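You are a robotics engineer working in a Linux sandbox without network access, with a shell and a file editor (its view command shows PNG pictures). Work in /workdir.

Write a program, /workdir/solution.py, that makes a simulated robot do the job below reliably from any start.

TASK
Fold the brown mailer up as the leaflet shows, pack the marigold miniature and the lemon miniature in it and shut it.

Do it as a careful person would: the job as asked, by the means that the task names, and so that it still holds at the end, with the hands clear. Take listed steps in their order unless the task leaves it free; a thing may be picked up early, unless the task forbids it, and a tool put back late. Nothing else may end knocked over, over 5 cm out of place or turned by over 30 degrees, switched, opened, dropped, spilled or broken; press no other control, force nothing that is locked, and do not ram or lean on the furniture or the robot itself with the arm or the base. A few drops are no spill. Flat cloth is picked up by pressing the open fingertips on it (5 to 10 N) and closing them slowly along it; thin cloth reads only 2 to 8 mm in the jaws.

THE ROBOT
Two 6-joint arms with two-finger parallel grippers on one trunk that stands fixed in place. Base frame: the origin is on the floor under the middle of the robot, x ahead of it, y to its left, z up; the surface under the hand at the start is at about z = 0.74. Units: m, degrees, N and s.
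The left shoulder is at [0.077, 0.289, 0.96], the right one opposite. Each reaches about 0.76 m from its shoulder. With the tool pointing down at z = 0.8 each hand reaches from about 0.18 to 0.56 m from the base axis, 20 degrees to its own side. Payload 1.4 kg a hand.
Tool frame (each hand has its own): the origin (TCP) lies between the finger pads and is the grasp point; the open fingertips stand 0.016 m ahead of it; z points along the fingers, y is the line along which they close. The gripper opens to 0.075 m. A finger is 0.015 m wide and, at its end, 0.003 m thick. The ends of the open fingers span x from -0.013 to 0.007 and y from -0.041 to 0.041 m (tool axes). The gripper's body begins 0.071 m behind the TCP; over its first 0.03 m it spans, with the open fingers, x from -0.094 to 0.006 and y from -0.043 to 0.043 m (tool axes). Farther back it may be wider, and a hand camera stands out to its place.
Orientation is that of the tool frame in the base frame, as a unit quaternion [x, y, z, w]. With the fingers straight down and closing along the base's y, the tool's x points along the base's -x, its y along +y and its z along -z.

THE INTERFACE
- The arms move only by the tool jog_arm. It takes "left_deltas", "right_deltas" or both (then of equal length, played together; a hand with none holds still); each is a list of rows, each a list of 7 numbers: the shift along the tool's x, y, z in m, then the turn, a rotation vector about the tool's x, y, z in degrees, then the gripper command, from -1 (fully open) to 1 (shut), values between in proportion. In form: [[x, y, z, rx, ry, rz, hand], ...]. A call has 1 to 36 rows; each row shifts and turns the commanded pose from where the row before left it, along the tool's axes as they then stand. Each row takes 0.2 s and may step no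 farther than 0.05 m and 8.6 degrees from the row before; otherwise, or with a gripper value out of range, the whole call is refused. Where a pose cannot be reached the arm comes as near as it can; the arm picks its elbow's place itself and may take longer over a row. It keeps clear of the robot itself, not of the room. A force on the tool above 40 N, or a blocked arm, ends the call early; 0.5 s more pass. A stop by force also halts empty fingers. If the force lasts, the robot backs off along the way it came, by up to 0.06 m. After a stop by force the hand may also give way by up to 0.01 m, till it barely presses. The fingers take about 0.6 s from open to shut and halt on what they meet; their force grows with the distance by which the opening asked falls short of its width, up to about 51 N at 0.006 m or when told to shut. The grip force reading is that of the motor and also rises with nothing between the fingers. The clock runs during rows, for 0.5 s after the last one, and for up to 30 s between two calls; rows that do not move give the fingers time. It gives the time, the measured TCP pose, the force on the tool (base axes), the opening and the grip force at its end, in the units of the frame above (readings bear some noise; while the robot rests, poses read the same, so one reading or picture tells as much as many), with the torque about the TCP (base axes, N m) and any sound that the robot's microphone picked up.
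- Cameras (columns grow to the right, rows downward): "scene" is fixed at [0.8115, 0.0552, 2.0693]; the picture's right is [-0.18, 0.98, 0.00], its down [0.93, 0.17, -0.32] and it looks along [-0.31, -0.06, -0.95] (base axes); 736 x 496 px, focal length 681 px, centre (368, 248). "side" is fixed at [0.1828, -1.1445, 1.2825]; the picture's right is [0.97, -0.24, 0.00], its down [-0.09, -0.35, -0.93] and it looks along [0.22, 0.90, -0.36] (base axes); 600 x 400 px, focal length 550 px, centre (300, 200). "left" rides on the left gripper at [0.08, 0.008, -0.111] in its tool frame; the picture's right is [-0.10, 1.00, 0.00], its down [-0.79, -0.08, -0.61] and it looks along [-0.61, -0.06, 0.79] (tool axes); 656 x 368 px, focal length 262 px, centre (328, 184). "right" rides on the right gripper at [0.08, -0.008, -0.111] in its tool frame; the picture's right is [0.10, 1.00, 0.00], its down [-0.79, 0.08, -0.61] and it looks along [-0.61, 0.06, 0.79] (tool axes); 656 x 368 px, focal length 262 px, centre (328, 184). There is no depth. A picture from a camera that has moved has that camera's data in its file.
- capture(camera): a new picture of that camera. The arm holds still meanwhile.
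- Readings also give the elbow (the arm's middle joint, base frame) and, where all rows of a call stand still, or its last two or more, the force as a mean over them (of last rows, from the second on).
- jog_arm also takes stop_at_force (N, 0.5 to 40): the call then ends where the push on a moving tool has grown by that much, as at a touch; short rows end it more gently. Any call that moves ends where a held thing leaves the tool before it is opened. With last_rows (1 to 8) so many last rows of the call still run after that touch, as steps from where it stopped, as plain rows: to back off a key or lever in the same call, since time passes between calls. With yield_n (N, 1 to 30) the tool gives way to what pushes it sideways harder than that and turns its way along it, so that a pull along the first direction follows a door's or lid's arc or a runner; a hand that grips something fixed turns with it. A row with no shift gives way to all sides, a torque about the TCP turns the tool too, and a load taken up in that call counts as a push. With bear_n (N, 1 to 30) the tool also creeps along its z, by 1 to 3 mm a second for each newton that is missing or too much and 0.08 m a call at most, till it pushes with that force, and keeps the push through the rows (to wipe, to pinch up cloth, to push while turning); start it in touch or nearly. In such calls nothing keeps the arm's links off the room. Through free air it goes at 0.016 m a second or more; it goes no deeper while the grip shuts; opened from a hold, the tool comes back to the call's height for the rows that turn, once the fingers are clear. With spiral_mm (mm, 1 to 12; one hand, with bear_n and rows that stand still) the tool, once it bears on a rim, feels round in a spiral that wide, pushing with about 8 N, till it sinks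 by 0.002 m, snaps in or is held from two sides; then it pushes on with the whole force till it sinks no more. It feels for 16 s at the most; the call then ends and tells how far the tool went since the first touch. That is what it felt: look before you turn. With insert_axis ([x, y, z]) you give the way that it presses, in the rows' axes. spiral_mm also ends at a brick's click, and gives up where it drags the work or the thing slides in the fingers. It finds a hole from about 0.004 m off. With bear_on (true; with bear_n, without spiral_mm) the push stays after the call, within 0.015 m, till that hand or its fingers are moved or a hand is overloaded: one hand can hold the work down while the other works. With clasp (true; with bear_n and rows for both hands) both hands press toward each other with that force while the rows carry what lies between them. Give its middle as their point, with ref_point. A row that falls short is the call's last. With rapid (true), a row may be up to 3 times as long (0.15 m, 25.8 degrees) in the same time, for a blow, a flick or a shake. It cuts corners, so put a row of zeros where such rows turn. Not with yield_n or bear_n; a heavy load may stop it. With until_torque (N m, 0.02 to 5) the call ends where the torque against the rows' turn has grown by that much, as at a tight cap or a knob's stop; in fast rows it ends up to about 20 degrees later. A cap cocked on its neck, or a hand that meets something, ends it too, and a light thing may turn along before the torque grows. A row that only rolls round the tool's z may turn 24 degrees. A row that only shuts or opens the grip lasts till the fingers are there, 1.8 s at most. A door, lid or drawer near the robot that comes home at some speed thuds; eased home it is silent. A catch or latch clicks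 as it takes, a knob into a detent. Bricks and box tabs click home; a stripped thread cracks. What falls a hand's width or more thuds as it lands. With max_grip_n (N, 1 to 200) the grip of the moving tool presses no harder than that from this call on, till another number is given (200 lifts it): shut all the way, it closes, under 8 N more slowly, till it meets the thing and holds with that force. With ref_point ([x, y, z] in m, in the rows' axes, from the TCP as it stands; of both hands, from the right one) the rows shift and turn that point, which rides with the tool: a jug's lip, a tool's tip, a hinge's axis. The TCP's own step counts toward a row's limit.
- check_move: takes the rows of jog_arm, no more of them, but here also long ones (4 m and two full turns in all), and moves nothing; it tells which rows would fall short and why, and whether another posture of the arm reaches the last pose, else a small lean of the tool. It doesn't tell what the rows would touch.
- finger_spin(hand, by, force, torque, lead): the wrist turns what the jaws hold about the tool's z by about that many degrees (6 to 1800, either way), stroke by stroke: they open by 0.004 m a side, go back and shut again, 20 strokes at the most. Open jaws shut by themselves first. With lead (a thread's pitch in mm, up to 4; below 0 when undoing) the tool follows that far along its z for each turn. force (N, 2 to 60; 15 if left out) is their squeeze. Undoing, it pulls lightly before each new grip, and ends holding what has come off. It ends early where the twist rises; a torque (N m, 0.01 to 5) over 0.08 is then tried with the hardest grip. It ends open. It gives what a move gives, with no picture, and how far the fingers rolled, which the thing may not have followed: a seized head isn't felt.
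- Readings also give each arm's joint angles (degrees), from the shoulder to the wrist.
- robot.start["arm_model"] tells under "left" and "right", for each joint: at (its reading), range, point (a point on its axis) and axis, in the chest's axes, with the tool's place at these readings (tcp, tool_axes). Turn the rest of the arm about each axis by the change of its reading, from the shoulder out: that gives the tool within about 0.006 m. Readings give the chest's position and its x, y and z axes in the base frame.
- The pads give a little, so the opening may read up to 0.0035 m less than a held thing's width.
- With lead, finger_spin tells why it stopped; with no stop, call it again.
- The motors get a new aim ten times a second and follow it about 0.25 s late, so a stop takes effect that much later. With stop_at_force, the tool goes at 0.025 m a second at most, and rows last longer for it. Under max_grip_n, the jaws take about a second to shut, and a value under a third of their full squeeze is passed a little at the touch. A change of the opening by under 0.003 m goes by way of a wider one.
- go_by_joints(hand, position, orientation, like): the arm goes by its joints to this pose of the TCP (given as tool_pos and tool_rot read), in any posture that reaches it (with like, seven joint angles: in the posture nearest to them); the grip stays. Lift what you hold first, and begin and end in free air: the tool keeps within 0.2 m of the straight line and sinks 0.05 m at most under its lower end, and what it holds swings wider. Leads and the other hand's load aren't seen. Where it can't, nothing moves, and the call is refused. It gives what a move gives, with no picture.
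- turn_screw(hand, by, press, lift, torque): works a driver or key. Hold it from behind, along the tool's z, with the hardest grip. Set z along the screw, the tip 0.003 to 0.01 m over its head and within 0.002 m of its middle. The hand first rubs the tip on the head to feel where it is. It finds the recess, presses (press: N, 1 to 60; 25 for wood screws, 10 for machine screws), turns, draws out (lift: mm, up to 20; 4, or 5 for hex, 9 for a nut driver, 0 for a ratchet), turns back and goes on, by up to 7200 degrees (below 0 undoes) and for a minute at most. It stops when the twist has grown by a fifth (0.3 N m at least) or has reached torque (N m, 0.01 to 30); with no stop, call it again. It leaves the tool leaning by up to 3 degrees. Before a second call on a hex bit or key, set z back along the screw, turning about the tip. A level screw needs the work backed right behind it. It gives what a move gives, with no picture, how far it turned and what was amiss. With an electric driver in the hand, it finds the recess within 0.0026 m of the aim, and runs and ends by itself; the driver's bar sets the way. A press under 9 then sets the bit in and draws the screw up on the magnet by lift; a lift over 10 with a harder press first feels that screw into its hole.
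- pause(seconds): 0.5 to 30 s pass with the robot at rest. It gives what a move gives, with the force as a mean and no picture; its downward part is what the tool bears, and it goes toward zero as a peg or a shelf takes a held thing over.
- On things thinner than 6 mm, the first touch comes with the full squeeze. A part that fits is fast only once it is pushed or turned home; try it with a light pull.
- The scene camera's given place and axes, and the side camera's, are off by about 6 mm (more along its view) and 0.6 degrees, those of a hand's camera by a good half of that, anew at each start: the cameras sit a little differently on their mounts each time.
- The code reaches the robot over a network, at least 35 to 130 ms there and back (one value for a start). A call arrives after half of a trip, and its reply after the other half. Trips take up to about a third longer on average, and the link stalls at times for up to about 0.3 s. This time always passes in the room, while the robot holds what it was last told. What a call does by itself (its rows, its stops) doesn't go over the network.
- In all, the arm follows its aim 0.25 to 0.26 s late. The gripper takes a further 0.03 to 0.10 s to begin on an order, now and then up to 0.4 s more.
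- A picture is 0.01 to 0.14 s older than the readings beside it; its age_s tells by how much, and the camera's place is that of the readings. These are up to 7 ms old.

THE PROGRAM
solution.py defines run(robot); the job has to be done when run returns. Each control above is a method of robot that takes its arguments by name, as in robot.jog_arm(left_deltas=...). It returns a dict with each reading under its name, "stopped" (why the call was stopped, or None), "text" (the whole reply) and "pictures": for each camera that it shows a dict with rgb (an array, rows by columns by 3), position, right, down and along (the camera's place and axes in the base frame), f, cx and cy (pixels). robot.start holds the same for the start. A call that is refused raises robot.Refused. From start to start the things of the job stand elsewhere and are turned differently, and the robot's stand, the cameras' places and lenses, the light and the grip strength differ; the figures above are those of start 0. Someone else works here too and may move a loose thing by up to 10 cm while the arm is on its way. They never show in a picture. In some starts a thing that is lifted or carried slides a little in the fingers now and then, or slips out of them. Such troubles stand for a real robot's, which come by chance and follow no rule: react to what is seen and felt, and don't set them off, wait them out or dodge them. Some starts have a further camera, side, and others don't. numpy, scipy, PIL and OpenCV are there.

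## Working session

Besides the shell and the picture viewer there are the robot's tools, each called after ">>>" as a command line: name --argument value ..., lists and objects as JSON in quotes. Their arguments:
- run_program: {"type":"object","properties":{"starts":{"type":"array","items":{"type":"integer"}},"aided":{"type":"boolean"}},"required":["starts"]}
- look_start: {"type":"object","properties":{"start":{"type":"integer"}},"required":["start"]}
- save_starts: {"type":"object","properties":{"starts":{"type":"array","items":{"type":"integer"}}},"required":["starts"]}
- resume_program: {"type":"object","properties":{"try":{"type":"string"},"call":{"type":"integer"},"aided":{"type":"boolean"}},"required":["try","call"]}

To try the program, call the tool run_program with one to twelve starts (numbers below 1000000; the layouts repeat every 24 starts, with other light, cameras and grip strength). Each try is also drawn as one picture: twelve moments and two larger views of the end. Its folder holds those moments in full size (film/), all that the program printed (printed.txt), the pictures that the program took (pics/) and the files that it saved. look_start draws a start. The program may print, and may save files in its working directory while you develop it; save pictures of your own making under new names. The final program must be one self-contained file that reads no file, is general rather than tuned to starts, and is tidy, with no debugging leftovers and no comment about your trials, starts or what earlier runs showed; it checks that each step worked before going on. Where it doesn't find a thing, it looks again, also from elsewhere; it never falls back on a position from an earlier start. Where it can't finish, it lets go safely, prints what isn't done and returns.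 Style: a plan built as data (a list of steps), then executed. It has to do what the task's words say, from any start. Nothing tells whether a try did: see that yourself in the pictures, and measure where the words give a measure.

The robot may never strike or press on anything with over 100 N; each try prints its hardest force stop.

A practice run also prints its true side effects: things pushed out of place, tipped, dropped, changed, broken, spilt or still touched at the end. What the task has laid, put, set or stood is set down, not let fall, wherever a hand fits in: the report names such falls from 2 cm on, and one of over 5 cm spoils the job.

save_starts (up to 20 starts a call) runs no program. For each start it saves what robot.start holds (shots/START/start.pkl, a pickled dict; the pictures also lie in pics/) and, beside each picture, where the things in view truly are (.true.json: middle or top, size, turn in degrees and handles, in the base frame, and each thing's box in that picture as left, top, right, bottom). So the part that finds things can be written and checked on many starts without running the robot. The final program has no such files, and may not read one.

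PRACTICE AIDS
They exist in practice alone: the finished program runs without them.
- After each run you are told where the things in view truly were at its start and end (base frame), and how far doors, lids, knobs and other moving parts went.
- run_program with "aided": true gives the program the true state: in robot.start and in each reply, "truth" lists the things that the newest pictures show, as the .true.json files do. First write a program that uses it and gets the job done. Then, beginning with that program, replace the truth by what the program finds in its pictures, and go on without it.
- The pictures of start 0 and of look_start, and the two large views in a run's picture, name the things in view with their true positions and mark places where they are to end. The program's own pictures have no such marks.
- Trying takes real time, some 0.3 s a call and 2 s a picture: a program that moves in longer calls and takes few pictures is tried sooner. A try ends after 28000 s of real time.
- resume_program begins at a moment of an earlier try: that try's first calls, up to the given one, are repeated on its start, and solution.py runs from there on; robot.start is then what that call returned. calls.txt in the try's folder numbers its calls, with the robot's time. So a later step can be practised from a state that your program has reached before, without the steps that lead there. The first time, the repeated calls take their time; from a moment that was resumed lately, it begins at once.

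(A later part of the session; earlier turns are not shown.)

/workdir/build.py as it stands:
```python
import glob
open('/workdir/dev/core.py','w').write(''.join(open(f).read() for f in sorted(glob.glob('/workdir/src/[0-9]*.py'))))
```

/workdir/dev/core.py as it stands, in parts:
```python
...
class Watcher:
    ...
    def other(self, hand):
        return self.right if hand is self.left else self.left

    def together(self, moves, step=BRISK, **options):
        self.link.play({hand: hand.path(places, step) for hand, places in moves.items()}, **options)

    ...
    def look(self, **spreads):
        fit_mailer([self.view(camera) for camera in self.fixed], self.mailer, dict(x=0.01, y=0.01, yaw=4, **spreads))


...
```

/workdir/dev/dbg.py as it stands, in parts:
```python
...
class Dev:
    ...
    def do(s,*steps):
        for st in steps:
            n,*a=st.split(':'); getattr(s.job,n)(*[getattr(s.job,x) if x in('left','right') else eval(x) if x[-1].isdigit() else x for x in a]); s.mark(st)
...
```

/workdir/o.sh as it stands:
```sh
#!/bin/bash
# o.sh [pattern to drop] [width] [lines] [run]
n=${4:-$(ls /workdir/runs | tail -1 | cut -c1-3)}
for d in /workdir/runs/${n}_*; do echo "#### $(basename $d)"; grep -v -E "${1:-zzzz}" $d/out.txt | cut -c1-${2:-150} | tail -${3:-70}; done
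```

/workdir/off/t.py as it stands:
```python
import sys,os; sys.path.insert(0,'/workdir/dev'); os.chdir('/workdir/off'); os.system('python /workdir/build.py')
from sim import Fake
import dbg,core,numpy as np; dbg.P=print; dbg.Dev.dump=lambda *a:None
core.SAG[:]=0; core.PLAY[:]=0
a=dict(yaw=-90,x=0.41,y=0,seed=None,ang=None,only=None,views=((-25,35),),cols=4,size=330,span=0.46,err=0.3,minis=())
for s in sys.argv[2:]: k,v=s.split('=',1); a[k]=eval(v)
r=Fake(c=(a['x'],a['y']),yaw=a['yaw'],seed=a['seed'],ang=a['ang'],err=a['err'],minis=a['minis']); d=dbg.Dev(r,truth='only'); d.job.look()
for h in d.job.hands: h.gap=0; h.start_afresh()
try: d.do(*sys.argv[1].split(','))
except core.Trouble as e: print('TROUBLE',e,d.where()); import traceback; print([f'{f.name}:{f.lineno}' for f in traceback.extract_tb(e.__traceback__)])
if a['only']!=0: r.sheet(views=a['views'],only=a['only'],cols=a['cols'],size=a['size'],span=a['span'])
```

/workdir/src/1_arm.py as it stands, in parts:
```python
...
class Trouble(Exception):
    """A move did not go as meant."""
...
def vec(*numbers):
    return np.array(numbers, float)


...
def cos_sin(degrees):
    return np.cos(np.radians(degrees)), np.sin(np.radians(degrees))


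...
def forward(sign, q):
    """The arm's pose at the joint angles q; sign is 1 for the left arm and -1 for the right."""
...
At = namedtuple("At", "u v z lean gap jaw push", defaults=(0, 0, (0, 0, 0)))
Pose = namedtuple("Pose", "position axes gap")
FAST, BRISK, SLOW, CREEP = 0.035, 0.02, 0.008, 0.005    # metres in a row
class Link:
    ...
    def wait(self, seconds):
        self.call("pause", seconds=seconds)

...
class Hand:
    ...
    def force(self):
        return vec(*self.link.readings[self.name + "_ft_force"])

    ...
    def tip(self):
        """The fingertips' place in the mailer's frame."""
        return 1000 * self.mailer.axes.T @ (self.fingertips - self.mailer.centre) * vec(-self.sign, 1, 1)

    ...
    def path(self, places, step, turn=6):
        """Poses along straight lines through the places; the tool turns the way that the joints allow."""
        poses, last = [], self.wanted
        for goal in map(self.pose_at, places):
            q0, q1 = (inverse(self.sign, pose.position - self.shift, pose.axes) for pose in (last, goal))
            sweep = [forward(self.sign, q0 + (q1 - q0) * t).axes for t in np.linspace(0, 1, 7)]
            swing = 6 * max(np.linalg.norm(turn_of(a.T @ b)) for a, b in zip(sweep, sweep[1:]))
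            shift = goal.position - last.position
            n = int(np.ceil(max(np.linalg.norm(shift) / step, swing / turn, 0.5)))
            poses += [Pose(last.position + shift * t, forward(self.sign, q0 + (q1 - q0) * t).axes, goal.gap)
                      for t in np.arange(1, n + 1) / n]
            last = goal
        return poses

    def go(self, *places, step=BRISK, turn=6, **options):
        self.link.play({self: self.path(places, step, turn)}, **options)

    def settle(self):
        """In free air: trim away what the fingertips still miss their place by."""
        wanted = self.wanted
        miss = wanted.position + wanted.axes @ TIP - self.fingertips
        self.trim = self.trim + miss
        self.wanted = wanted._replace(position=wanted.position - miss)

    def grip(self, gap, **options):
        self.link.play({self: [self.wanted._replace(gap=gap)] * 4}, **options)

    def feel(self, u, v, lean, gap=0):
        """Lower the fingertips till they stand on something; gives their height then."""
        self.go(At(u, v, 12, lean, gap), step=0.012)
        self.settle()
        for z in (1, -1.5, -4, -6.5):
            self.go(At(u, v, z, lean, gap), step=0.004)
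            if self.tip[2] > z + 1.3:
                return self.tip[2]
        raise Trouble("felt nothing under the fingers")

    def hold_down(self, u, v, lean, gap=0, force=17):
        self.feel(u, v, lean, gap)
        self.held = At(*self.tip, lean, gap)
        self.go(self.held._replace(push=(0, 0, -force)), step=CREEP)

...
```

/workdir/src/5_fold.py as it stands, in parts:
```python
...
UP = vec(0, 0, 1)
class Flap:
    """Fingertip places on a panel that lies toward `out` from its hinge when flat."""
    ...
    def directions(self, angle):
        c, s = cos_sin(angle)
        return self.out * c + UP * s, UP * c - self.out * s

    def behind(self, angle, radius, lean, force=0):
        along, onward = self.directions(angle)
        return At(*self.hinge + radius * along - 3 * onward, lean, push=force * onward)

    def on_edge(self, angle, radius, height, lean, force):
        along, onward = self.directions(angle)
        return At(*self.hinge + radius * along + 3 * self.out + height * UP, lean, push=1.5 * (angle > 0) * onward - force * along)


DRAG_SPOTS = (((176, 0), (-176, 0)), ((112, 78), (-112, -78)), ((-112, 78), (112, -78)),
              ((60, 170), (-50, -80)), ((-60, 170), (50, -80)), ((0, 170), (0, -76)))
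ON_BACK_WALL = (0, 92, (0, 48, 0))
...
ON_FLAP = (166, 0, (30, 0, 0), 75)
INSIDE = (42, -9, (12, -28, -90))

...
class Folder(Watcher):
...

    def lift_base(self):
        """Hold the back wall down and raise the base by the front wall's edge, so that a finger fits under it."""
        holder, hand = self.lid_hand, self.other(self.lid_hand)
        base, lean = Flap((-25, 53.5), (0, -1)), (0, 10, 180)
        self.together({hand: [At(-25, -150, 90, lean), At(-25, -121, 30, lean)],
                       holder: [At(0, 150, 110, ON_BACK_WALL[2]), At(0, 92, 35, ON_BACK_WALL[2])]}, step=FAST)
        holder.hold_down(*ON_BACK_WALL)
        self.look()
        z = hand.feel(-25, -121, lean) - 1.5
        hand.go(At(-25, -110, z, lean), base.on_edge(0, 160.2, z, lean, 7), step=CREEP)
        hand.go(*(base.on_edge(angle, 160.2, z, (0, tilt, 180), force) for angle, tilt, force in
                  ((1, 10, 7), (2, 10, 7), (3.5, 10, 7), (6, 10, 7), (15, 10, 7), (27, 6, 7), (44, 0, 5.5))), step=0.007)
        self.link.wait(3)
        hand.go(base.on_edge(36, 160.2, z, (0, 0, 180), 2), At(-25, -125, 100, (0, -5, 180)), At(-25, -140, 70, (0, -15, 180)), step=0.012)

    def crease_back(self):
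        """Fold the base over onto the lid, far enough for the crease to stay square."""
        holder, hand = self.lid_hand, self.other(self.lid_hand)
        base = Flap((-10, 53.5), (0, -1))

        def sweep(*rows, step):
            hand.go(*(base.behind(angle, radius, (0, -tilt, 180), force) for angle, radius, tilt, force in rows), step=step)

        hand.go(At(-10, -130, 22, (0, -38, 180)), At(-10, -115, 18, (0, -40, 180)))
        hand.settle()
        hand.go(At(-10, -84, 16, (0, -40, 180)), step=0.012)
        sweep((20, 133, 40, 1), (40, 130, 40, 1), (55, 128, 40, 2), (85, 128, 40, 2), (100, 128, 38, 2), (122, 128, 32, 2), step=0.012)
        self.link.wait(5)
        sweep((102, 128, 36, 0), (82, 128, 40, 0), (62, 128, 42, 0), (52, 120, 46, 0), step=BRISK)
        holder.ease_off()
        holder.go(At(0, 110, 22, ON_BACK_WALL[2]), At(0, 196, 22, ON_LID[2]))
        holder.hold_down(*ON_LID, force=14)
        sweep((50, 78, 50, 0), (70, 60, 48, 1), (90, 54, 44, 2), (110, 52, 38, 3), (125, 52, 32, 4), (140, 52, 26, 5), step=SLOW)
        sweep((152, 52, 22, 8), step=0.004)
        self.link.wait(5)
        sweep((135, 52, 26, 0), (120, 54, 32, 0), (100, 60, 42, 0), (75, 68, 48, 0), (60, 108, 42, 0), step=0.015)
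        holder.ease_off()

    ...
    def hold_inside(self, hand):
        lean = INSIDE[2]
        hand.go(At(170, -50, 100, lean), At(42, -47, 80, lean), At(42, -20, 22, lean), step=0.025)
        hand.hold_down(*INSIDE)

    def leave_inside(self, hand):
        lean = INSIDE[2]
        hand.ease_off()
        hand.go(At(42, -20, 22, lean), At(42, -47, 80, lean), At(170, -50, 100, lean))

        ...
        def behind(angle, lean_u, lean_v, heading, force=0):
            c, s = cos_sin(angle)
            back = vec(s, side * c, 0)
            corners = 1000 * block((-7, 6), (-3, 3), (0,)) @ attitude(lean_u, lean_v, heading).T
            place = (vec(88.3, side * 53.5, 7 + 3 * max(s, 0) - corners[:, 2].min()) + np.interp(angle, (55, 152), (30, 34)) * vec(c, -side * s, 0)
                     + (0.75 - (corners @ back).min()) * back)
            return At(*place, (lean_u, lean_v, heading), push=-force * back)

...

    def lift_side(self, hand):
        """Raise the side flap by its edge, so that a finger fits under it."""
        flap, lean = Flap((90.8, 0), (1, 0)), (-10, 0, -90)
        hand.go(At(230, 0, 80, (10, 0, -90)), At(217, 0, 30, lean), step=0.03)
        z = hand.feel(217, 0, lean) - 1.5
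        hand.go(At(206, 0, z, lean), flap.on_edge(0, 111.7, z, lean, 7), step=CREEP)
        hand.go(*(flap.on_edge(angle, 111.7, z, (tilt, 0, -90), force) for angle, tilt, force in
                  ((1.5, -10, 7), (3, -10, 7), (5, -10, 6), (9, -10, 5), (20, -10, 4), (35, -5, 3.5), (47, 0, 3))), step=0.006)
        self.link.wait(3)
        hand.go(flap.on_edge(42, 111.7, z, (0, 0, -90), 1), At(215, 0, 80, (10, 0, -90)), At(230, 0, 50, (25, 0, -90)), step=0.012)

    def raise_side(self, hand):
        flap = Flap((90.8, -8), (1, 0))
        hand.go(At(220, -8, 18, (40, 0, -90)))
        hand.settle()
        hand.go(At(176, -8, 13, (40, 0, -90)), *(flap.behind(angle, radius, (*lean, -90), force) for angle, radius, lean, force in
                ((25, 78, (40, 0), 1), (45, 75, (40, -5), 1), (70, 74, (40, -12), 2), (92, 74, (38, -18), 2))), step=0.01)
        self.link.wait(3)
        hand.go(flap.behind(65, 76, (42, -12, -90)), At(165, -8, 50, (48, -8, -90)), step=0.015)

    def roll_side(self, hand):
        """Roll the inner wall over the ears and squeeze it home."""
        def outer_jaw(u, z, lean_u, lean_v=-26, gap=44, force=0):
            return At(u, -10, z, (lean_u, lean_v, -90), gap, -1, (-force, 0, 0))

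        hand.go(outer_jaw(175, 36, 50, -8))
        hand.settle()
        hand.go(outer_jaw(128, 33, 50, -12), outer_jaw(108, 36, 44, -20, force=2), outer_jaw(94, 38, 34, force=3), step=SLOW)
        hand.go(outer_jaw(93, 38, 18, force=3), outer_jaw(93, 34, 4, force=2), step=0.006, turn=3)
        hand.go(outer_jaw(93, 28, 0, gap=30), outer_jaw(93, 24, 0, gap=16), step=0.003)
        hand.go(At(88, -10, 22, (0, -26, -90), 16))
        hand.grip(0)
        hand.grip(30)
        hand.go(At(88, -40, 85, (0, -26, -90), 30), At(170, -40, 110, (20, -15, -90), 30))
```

```bash
cd /workdir; python - <<'EOF'
p='src/1_arm.py'; s=open(p).read()
a=s.index('    def feel(self'); b=s.index('    def hold_down')
s=s[:a]+'''    def feel(self, u, v, lean, gap=0):
        """Lower the fingertips till they stand on something; gives the height to ask for to just touch it."""
        self.go(At(u, v, 15, lean, gap), step=0.012)
        self.settle()
        self.go(At(u, v, 8, lean, gap), step=CREEP)
        free, droop = self.force[2], self.tip[2] - 8
        for z in np.arange(3.5, -9, -2.2):
            self.go(At(u, v, z, lean, gap), step=CREEP)
            load, short = self.force[2] - free, self.tip[2] - droop - z
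            if load > 3 or (load > 1 and short > 1):
                return z + max(short, 0) + 0.1 * load
        raise Trouble("felt nothing under the fingers")

'''+s[b:]
open(p,'w').write(s)
p='src/5_fold.py'; s=open(p).read()
s=s.replace("INSIDE = (42, -9, (12, -28, -90))","INSIDE = (42, -7, (12, -32, -90))")
s=s.replace("At(42, -47, 80, lean), At(42, -20, 22, lean)","At(42, -50, 80, lean), At(42, -18, 22, lean)").replace("At(42, -20, 22, lean), At(42, -47, 80, lean)","At(42, -18, 22, lean), At(42, -50, 80, lean)")
a=s.index("    def on_edge"); b=s.index("DRAG_SPOTS = ")
s=s[:a]+'''    def on_edge(self, angle, radius, start, lean, force):
        """On the flap's edge, which the fingertip met at the given start, pressing toward the hinge."""
        along, onward = self.directions(angle)
        return At(*start + radius * (along - self.out), lean, push=1.5 * (angle > 0) * onward - force * along)


'''+s[b:]
a=s.index("    def lift_base"); b=s.index("    def crease_back")
s=s[:a]+'''    def lift_edge(self, hand, flap, radius, heading, rows):
        """Press the flat of the finger on a flat flap's edge and raise the flap by friction. The rows give
        the flap's angle, the finger's lean over it and the force."""
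        def lean(tilt):
            return (*-tilt * flap.out[:2], heading)

        edge = flap.hinge + (radius + 2) * flap.out
        hand.go(At(*edge + 14 * flap.out + 30 * UP, lean(10)), step=0.03)
        edge[2] = hand.feel(*(edge + 14 * flap.out)[:2], lean(10)) - 0.6
        hand.go(At(*edge + 2 * flap.out, lean(10)), flap.on_edge(0, radius, edge, lean(10), 10), step=CREEP)
        hand.go(flap.on_edge(0, radius, edge, lean(10), rows[0][2]), step=CREEP)
        miss = (hand.tip - edge) @ flap.out + 2
        if abs(miss) > 8:
            raise Trouble("the finger did not meet the flap's edge")
        edge += miss * flap.out
        hand.go(*(flap.on_edge(angle, radius, edge, lean(tilt), force) for angle, tilt, force in rows), step=0.006)
        self.link.wait(3)
        hand.go(flap.on_edge(rows[-1][0] - 6, radius, edge, lean(0), 1), At(*edge + 14 * flap.out + 85 * UP, lean(-8)),
                At(*edge + 30 * flap.out + 55 * UP, lean(-22)), step=0.012)

    def lift_base(self):
        """Hold the back wall down and raise the base by the front wall's edge, so that a finger fits under it."""
        holder, hand = self.lid_hand, self.other(self.lid_hand)
        self.together({hand: [At(-25, -150, 90, (0, 10, 180))],
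                       holder: [At(0, 150, 110, ON_BACK_WALL[2]), At(0, 92, 35, ON_BACK_WALL[2])]}, step=FAST)
        holder.hold_down(*ON_BACK_WALL)
        self.look()
        self.lift_edge(hand, Flap((-25, 53.5), (0, -1)), 160.2, 180,
                       ((1, 10, 7), (2, 10, 7), (3.5, 10, 7), (6, 10, 7), (15, 10, 7), (27, 6, 7), (46, 0, 5.5)))

'''+s[b:]
a=s.index("    def lift_side"); b=s.index("    def raise_side")
s=s[:a]+'''    def lift_side(self, hand):
        """Raise the side flap by its edge, so that a finger fits under it."""
        hand.go(At(230, 0, 80, (10, 0, -90)), step=0.03)
        self.lift_edge(hand, Flap((90.8, 0), (1, 0)), 111.2, -90,
                       ((1.5, 10, 6), (3, 10, 6), (5, 10, 5.5), (9, 10, 5), (20, 10, 4), (35, 5, 3.5), (47, 0, 3)))

'''+s[b:]
open(p,'w').write(s)
EOF
python off/t.py hold_inside:right,nudge_back:left,lift_side:left "ang={'B':85,'F':85,'L':9}" only=0 | cut -c1-190 | tail -18
cat > solution.py <<'EOF'
import sys; sys.path.insert(0,'/workdir/dev')
from dbg import *
@guard
def run(robot):
    d=Dev(robot,('057_start4',165),truth='only')
    d.do('look','lift_side:left','look','raise_side:left','look','roll_side:left','look')
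EOF
```

```text
== [5] hold_inside:right (0.410 0.001 -90) F=84 B=81 L=9  real 1s
[6 13s] nudge_back: B=79 l(104 112 95.2) F(2 10 -1)  r.f:base=19 | gap120 lim(16, 'l')
[7 15s] nudge_back: B=95 l(104 45 99.5) F(2 8 -2)  r.f:base=19 l.f:lw=1 | gap120 lim(42, 'l')
[8 18s] nudge_back: B=89 l(200 20 90.0) F(3 7 -1)  r.f:base=18 l.f:lw=1 | gap120 lim(39, 'l')
== [8] nudge_back:left (0.410 0.001 -90) F=83 B=89 L=9  real 3s
[9 20s] lift_side:  l(229 0 80.0) F(-0 7 -2)  r.f:base=18 | gap120 lim(37, 'l')
[10 21s] lift_edge<lift_side:  l(218 -0 29.9) F(3 -6 2)  r.f:base=18 | gap120 lim(38, 'l')
[11 22s] feel<lift_edge:  l(218 -0 14.8) F(1 -0 3)  r.f:base=18 | gap120 lim(42, 'l')
[12 23s] feel<lift_edge: B=86 l(218 -0 7.9) F(0 -0 3)  r.f:base=18 | gap120 lim(44, 'l')
[13 24s] feel<lift_edge:  l(218 -0 3.4) F(0 -0 3)  r.f:base=18 | gap120 lim(45, 'l')
[14 25s] feel<lift_edge:  l(218 -0 1.2) F(0 -0 3)  r.f:base=18 | gap120 lim(45, 'l')
[15 25s] feel<lift_edge: F=82 l(218 -0 0.5) F(1 -3 7)  r.f:base=18 l.f:table=6 | gap120 lim(46, 'l')
[16 28s] lift_edge<lift_side:  l(206 0 0.4) F(14 -7 3)  l.f:table=6 r.f:base=20 l.f:li=9 | gap120 lim(44, 'l')
[17 29s] lift_edge<lift_side: B=83 l(206 0 0.5) F(8 -4 3)  r.f:base=20 l.f:li=6 | gap120 lim(46, 'l')
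[18 33s] lift_edge<lift_side:  l(163 4 81.4) F(-2 0 -3)  r.f:base=20 l.f:li=4 | gap120 lim(34, 'l')
[19 36s] lift_edge<lift_side wait: B=80  r.f:base=18 | gap9  lim(999,)
[20 39s] lift_edge<lift_side:  l(238 -0 55.4) F(-1 -1 3)  r.f:base=19 | gap120 lim(35, 'l')
== [20] lift_side:left (0.410 0.001 -90) F=80 B=79 L=9  real 6s
```

>>> resume_program --try "057_start4" --call 165 --aided true

```text
start 4: the program ran to its end; ended at 418 s after 26 calls; force stops 1, the hardest at 40 N; side effects: mailer is still touched; mailer left side is still touched; mailer left inner is still touched; picture: runs/058_start4/film.png
truly, at the start (base frame, m): brown mailer middle [0.454, 0.009, 0.741], turned -48.0 degrees; marigold miniature middle [0.494, 0.405, 0.748], turned 73.0 degrees; brown mailer inside top [0.457, 0.012, 0.742], turned -48.0 degrees; lemon miniature middle [0.462, -0.319, 0.748], turned -31.0 degrees; brown mailer front wall middle [0.394, -0.045, 0.741], turned to 0.0 degrees (shut 90.0, open 0.0); brown mailer left front ear middle [0.32, 0.038, 0.741], turned to -0.0 degrees (shut 90.0, open 0.0); brown mailer right front ear middle [0.47, -0.127, 0.741], turned to -0.0 degrees (shut 90.0, open 0.0); brown mailer left inner wall middle [0.335, 0.139, 0.741], turned to 0.0 degrees (shut 90.0, open 0.0); brown mailer left wall top middle [0.354, 0.118, 0.741], turned to 0.0 degrees (shut 90.0, open 0.0); brown mailer left outer wall middle [0.374, 0.096, 0.741], turned to -0.0 degrees (shut 90.0, open 0.0); brown mailer left back ear middle [0.437, 0.145, 0.741], turned to 0.0 degrees (shut 90.0, open 0.0); brown mailer right outer wall middle [0.533, -0.078, 0.741], turned to -0.0 degrees (shut 90.0, open 0.0); brown mailer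 right wall top middle [0.553, -0.1, 0.741], turned to 0.0 degrees (shut 90.0, open 0.0); brown mailer right inner wall middle [0.572, -0.121, 0.741], turned to 0.0 degrees (shut 90.0, open 0.0); brown mailer back wall middle [0.513, 0.063, 0.741], turned to -0.0 degrees (shut 90.0, open 0.0); brown mailer left lid wing middle [0.504, 0.193, 0.741], turned to 0.0 degrees (shut 90.0, open 0.0)
truly, at the end (base frame, m): brown mailer middle [0.429, -0.009, 0.741], turned -88.0 degrees; marigold miniature middle [0.494, 0.405, 0.748], turned 73.0 degrees; brown mailer inside top [0.433, -0.009, 0.742], turned -88.0 degrees; lemon miniature middle [0.462, -0.319, 0.748], turned -31.0 degrees; brown mailer left wall top middle [0.427, 0.08, 0.793], turned to 163.1 degrees (shut 90.0, open 0.0); brown mailer left outer wall middle [0.427, 0.081, 0.768], turned to 90.9 degrees (shut 90.0, open 0.0); brown mailer left inner wall middle [0.427, 0.067, 0.767], turned to -12.4 degrees (shut 90.0, open 0.0); brown mailer right front ear middle [0.389, -0.1, 0.774], turned to 87.0 degrees (shut 90.0, open 0.0); brown mailer left front ear middle [0.369, 0.055, 0.766], turned to 166.7 degrees (shut 90.0, open 0.0); brown mailer front wall middle [0.365, -0.011, 0.765], turned to 65.7 degrees (shut 90.0, open 0.0); brown mailer right outer wall middle [0.433, -0.127, 0.741], turned to 0.0 degrees (shut 90.0, open 0.0); brown mailer right back ear middle [0.478, -0.096, 0.775], turned to 89.0 degrees (shut 90.0, open 0.0); brown mailer left back ear middle [0.489, 0.059, 0.766], turned to 165.0 degrees (shut 90.0, open 0.0); brown mailer back wall middle [0.497, -0.007, 0.764], turned to 59.0 degrees (shut 90.0, open 0.0); brown mailer right wall top middle [0.433, -0.156, 0.741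], turned to -0.0 degrees (shut 90.0, open 0.0); brown mailer left lid wing middle [0.528, 0.096, 0.838], turned to 1.0 degrees (shut 90.0, open 0.0)
truly, parts that move: brown mailer front wall turns from 90 (shut) to 0 (open) degrees: 0 at the start, 0 to 91.8 on the way, 65.7 at the end; brown mailer left front ear turns from 90 (shut) to 0 (open) degrees: -0 at the start, -0.9 to 171.7 on the way, 166.7 at the end; brown mailer right front ear turns from 90 (shut) to 0 (open) degrees: -0 at the start, -0.9 to 150.6 on the way, 87 at the end; brown mailer left inner wall turns from 90 (shut) to 0 (open) degrees: 0 at the start, -21.4 to 14 on the way, -12.4 at the end; brown mailer left wall top turns from 90 (shut) to 0 (open) degrees: 0 at the start, -0.6 to 163.1 on the way, 163.1 at the end; brown mailer left outer wall turns from 90 (shut) to 0 (open) degrees: -0 at the start, -0 to 121.2 on the way, 90.9 at the end; brown mailer left back ear turns from 90 (shut) to 0 (open) degrees: 0 at the start, 0 to 171 on the way, 165 at the end; brown mailer right outer wall turns from 90 (shut) to 0 (open) degrees: -0 at the start, -0 to -0 on the way, 0 at the end
```

```bash
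cd /workdir; ./o.sh 'wait: $' 130 90
```

```text
#### 058_start4
== [166] look (0.438 -0.005 -88) F=85 B=84 L=9 lfe=88 lbe=86 rfe=87 rbe=89  real 1s
[167 374s] lift_side: F=85 B=84 L=9 lfe=88 lbe=86 rfe=87 rbe=89 l(229 4 81.2) F(1 -7 -0)
[168 376s] lift_edge<lift_side:  l(217 1 32.1) F(3 -6 2)
[169 376s] feel<lift_edge:  l(219 2 17.0) F(0 -1 3)
[170 378s] feel<lift_edge:  l(219 0 7.5) F(0 0 2)
[171 378s] feel<lift_edge:  l(218 1 2.6) F(2 -2 3)
[172 379s] feel<lift_edge:  l(218 0 0.2) F(2 -5 4)
[173 380s] feel<lift_edge:  l(218 1 -1.6) F(1 -0 2)
[174 381s] feel<lift_edge:  l(218 1 -2.5) F(1 -2 6)
[175 383s] lift_edge<lift_side:  l(200 2 -2.6) F(12 -8 5)
[176 384s] lift_edge<lift_side:  l(199 2 -2.9) F(4 -4 5)
[177 389s] lift_edge<lift_side: lo=29 lt=25 li=14 l(161 3 76.6) F(1 1 -3)
[179 395s] lift_edge<lift_side: lo=10 lt=9 li=-0 l(233 0 51.4) F(-1 -1 3)
== [179] lift_side:left (0.438 -0.006 -88) F=85 B=84 L=9 lfe=88 lbe=86 lo=10 lt=9 rfe=87 rbe=89  real 50s
== [180] look (0.438 -0.006 -88) F=85 B=84 L=9 lfe=88 lbe=86 lo=10 lt=9 rfe=87 rbe=89  real 51s
[181 397s] raise_side:  l(222 -8 16.2) F(-1 -1 2)
[182 401s] raise_side: lbe=89 lo=89 lt=16 li=4 l(86 -10 75.9) F(-0 5 -2)
[184 406s] raise_side: lbe=86 lo=48 lt=12 l(164 -6 48.3) F(-2 -6 2)
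== [184] raise_side:left (0.438 -0.006 -88) F=85 B=84 L=8 lfe=88 lbe=86 lo=48 lt=12 rfe=87 rbe=89  real 75s
== [185] look (0.438 -0.006 -88) F=85 B=84 L=8 lfe=88 lbe=86 lo=48 lt=12 rfe=87 rbe=89  real 77s
[186 408s] roll_side:  l(160 -11 51.6) F(1 4 -3) o44.0
[187 411s] roll_side: F=71 B=69 lfe=143 lbe=140 lo=112 lt=25 li=8 l(67 -16 55.7) F(-2 3 -2) o44.1
[188 414s] roll_side: F=68 lfe=155 lbe=155 lo=121 lt=54 li=14 l(54 -8 41.8) F(3 -6 4) o44.1
[189 417s] roll_side: F=63 B=58 lfe=172 lbe=171 lo=106 lt=152 li=-21 l(74 -7 32.5) F(-1 -2 15) o17.1
[190 418s] roll_side: lt=150 li=-17 l(76 -7 32.3) F(-3 -4 17) o16.9
   STOP: stopped in row 1 (left hand): the force on the tool passed its limit at 40 N (the readings are from after the stop); the 
[191 418s] grip<roll_side: F=66 lfe=167 lbe=165 lo=91 lt=163 li=-12 l(83 -8 35.2) F(0 1 12) o9.9
TROUBLE stopped in row 1 (left hand): the force on the tool passed its limit at 40 N (the readings are from after the stop); the c
```

```bash
cd /workdir; python - <<'EOF'
p='src/1_arm.py'; s=open(p).read()
s=s.replace('''            poses += [Pose(last.position + shift * t, forward(self.sign, q0 + (q1 - q0) * t).axes, goal.gap)
                      for t in np.arange(1, n + 1) / n]''','''            poses += [Pose(last.position + shift * t, forward(self.sign, q0 + (q1 - q0) * t).axes, goal.gap)
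                      for t in np.arange(1, n + 1) / n]''')
open(p,'w').write(s)
p='src/5_fold.py'; s=open(p).read()
a=s.index("    def raise_side")
s=s[:a]+'''    def raise_side(self, hand):
        flap = Flap((90.8, -9), (1, 0))
        hand.go(At(220, -9, 18, (40, 0, -90)))
        hand.settle()
        hand.go(At(182, -9, 13, (40, 0, -90)), *(flap.behind(angle, radius, (*lean, -90), force) for angle, radius, lean, force in
                ((25, 90, (42, 0), 1), (45, 96, (44, -5), 1), (65, 100, (44, -12), 1), (80, 103, (42, -16), 1))), step=0.01)

    def roll_side(self, hand):
        """Roll the inner wall over the ears with the inner jaw, near its edge; the outer jaw backs the wall."""
        def inner_jaw(bend, radius, lean_u, lean_v, gap, force=0):
            c, s = cos_sin(bend)
            onward = vec(-c, 0, -s)
            return At(*vec(90, -9, 53) + radius * vec(-s, 0, c) - 2 * onward, (lean_u, lean_v, -90), gap, 1, force * onward)

        hand.go(*(inner_jaw(-19, 52, 42, -16, gap, 1) for gap in range(8, 57, 8)))
        hand.go(inner_jaw(10, 50, 40, -20, 56, 2), inner_jaw(35, 47, 36, -22, 56, 2), inner_jaw(60, 44, 30, -24, 56, 2), step=0.006)
        hand.go(inner_jaw(80, 43, 24, -26, 56, 2), inner_jaw(100, 43, 16, -26, 52, 2), step=0.006)
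        hand.go(*(inner_jaw(bend, 43, lean, -26, gap, 1) for bend, lean, gap in
                  ((112, 10, 48), (122, 6, 44), (130, 3, 40), (137, 1, 36), (143, 0, 32), (149, 0, 28), (155, 0, 24), (160, 0, 20))), step=0.004)
        hand.go(*(At(92 - gap / 2, -9, 14, (0, -26, -90), gap) for gap in (16, 12)))
        hand.go(At(88, -9, 14, (0, -26, -90), 8))
        hand.grip(0)
        hand.grip(24)
        hand.go(At(88, -40, 80, (0, -26, -90), 24), At(170, -40, 110, (20, -15, -90), 24))
'''
open(p,'w').write(s)
EOF
python off/t.py hold_inside:right,raise_side:left,roll_side:left "ang={'B':88,'F':86,'L':9,'lfe':88,'lbe':88,'lo':12,'lt':10}" only=0 | cut -c1-190 | tail -15
cat > solution.py <<'EOF'
import sys; sys.path.insert(0,'/workdir/dev')
from dbg import *
@guard
def run(robot):
    d=Dev(robot,('058_start4',180),truth='only')
    d.do('raise_side:left','roll_side:left','look')
EOF
```

```text
[5 9s] hold_down<hold_inside:  r(42 -7 5.0) F(-2 1 17)  r.f:base=18 | gap120 lim(51, 'r')
== [5] hold_inside:right (0.410 0.001 -90) F=85 B=84 L=9 lfe=88 lbe=88 lo=11 lt=10  real 1s
[6 12s] raise_side: B=83 l(220 -9 18.2) F(0 -6 3)  r.f:base=19 | gap120 lim(17, 'l')
[7 17s] raise_side: lo=67 lt=20 li=7 l(113 -10 98.9) F(2 6 -3)  r.f:base=19 l.f:li=6 | gap120 lim(43, 'l')
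== [7] raise_side:left (0.410 0.001 -90) F=85 B=82 L=9 lfe=88 lbe=88 lo=67 lt=20 li=7  real 2s
[8 18s] roll_side: lo=70 l(128 -7 83.1) F(-0 -3 4) o55.8  r.f:base=19 l.f:li=1 | gap120 lim(48, 'l')
[9 21s] roll_side: lo=90 lt=47 li=18 l(73 -7 64.6) F(3 -4 6) o56.1  r.f:base=19 l.f:li=2 | gap71 lim(48, 'l')
[10 23s] roll_side: lt=62 li=45 l(71 -9 40.2) F(4 -5 5) o52.1  r.f:base=19 l.f:li=2 | gap66 lim(48, 'l')
[11 25s] roll_side: lt=75 li=87 l(83 -9 13.8) F(-2 -2 6) o20.2  r.f:base=20 l.f:li=2 l.f:lo=1 | gap45 lim(53, 'l')
[12 26s] roll_side: li=97 l(87 -9 12.7) F(-4 5 -6) o12.4  r.f:base=20 l.f:lo=4 l.f:li=3 | gap49 lim(59, 'l')
[13 27s] roll_side: lt=80 l(89 -9 12.5) F(-5 5 -6) o8.4  r.f:base=20 l.f:lo=4 l.f:li=3 | gap53 lim(59, 'l')
[14 28s] grip<roll_side:  l(88 -9 12.6) F(-2 4 -5) o5.6  r.f:base=23 l.f:lo=29 l.f:li=45 | gap54 lim(59, 'l')
[15 30s] grip<roll_side: li=84 l(86 -9 14.3) F(-1 0 -1) o24.0  r.f:base=21 l.f:lo=26 l.f:li=25 | gap54 lim(59, 'l')
[16 32s] roll_side: lt=76 li=80 l(170 -39 109.9) F(-3 6 -2) o24.0  r.f:base=19 l.f:li=1 | gap53 lim(53, 'l')
== [16] roll_side:left (0.410 0.001 -90) F=84 B=82 L=8 lfe=88 lbe=88 lo=88 lt=76 li=80  real 4s
```

>>> resume_program --try "058_start4" --call 180 --aided true

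```text
start 4: the program ran to its end; ended at 416 s after 11 calls; force stops 0; side effects: mailer is still touched; mailer left side is still touched; mailer left roll is still touched; picture: runs/059_start4/film.png
truly, at the start (base frame, m): brown mailer middle [0.454, 0.009, 0.741], turned -48.0 degrees; marigold miniature middle [0.494, 0.405, 0.748], turned 73.0 degrees; brown mailer inside top [0.457, 0.012, 0.742], turned -48.0 degrees; lemon miniature middle [0.462, -0.319, 0.748], turned -31.0 degrees; brown mailer front wall middle [0.394, -0.045, 0.741], turned to 0.0 degrees (shut 90.0, open 0.0); brown mailer left front ear middle [0.32, 0.038, 0.741], turned to -0.0 degrees (shut 90.0, open 0.0); brown mailer right front ear middle [0.47, -0.127, 0.741], turned to -0.0 degrees (shut 90.0, open 0.0); brown mailer left inner wall middle [0.335, 0.139, 0.741], turned to 0.0 degrees (shut 90.0, open 0.0); brown mailer left wall top middle [0.354, 0.118, 0.741], turned to 0.0 degrees (shut 90.0, open 0.0); brown mailer left outer wall middle [0.374, 0.096, 0.741], turned to -0.0 degrees (shut 90.0, open 0.0); brown mailer left back ear middle [0.437, 0.145, 0.741], turned to 0.0 degrees (shut 90.0, open 0.0); brown mailer right outer wall middle [0.533, -0.078, 0.741], turned to -0.0 degrees (shut 90.0, open 0.0); brown mailer right wall top middle [0.553, -0.1, 0.741], turned to 0.0 degrees (shut 90.0, open 0.0); brown mailer right inner wall middle [0.572, -0.121, 0.741], turned to 0.0 degrees (shut 90.0, open 0.0); brown mailer back wall middle [0.513, 0.063, 0.741], turned to -0.0 degrees (shut 90.0, open 0.0); brown mailer left lid wing middle [0.504, 0.193, 0.741], turned to 0.0 degrees (shut 90.0, open 0.0)
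truly, at the end (base frame, m): brown mailer middle [0.429, -0.009, 0.741], turned -88.0 degrees; marigold miniature middle [0.494, 0.405, 0.748], turned 73.0 degrees; brown mailer inside top [0.433, -0.009, 0.742], turned -88.0 degrees; lemon miniature middle [0.462, -0.319, 0.748], turned -31.0 degrees; brown mailer left front ear middle [0.393, 0.079, 0.769], turned to 87.6 degrees (shut 90.0, open 0.0); brown mailer left wall top middle [0.426, 0.096, 0.796], turned to 14.3 degrees (shut 90.0, open 0.0); brown mailer left inner wall middle [0.426, 0.09, 0.824], turned to 15.3 degrees (shut 90.0, open 0.0); brown mailer left outer wall middle [0.426, 0.089, 0.767], turned to 74.6 degrees (shut 90.0, open 0.0); brown mailer right front ear middle [0.398, -0.099, 0.769], turned to 87.0 degrees (shut 90.0, open 0.0); brown mailer front wall middle [0.372, -0.011, 0.767], turned to 83.1 degrees (shut 90.0, open 0.0); brown mailer right back ear middle [0.465, -0.097, 0.769], turned to 89.0 degrees (shut 90.0, open 0.0); brown mailer left back ear middle [0.46, 0.082, 0.769], turned to 86.8 degrees (shut 90.0, open 0.0); brown mailer right outer wall middle [0.432, -0.127, 0.741], turned to 0.0 degrees (shut 90.0, open 0.0); brown mailer back wall middle [0.486, -0.007, 0.768], turned to 82.4 degrees (shut 90.0, open 0.0); brown mailer right wall top middle [0.433, -0.156, 0.741], turned to -0.0 degrees (shut 90.0, open 0.0); brown mailer left lid wing middle [0.485, 0.095, 0.849], turned to 1.0 degrees (shut 90.0, open 0.0)
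truly, parts that move: brown mailer front wall turns from 90 (shut) to 0 (open) degrees: 0 at the start, 0 to 85 on the way, 83.1 at the end; brown mailer left front ear turns from 90 (shut) to 0 (open) degrees: -0 at the start, -0 to 89.8 on the way, 87.6 at the end; brown mailer right front ear turns from 90 (shut) to 0 (open) degrees: -0 at the start, -0 to 87.1 on the way, 87 at the end; brown mailer left inner wall turns from 90 (shut) to 0 (open) degrees: 0 at the start, -0.2 to 33.8 on the way, 15.3 at the end; brown mailer left wall top turns from 90 (shut) to 0 (open) degrees: 0 at the start, -0.5 to 31.9 on the way, 14.3 at the end; brown mailer left outer wall turns from 90 (shut) to 0 (open) degrees: -0 at the start, -0 to 90.3 on the way, 74.6 at the end; brown mailer left back ear turns from 90 (shut) to 0 (open) degrees: 0 at the start, 0 to 89.8 on the way, 86.8 at the end; brown mailer right outer wall turns from 90 (shut) to 0 (open) degrees: -0 at the start, -0 to -0 on the way, 0 at the end
```

```bash
cd /workdir; ./o.sh 'wait: $' 150 90
```

```text
#### 059_start4
[181 397s] raise_side: F=85 B=84 L=9 lfe=88 lbe=86 lo=10 lt=9 rfe=87 rbe=89 l(222 -9 16.0) F(-0 -1 2)
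[182 401s] raise_side: lo=72 lt=16 li=5 l(107 -10 101.6) F(1 6 -2)
== [182] raise_side:left (0.438 -0.006 -88) F=85 B=84 L=8 lfe=88 lbe=86 lo=72 lt=16 li=5 rfe=87 rbe=89  real 13s
[183 403s] roll_side: lo=47 lt=13 li=2 l(125 -5 84.2) F(-0 -4 3) o56.0
[184 406s] roll_side: lbe=90 lo=90 l(68 -9 67.9) F(3 -7 7) o55.7
[185 408s] roll_side: lo=80 l(71 -9 40.3) F(4 -4 5) o51.9
[186 410s] roll_side: lbe=86 lo=63 lt=32 li=34 l(102 -9 22.4) F(6 -8 29) o26.7
[187 412s] roll_side:  l(102 -9 22.3) F(5 -6 23) o26.7
[188 412s] roll_side: lfe=85 l(102 -9 22.5) F(3 -4 24) o26.7
[189 414s] grip<roll_side:  l(102 -9 22.5) F(3 -5 24) o26.6
[190 415s] grip<roll_side:  l(102 -9 22.4) F(4 -4 22) o26.7
   STOP: stopped in row 4 (left hand): the held thing left the tool; the commanded pose is now the measured one
[191 416s] roll_side: lfe=88 lo=75 lt=14 li=15 l(92 -23 42.2) F(-0 -0 1) o26.6
TROUBLE stopped in row 4 (left hand): the held thing left the tool; the commanded pose is now the measured one
```

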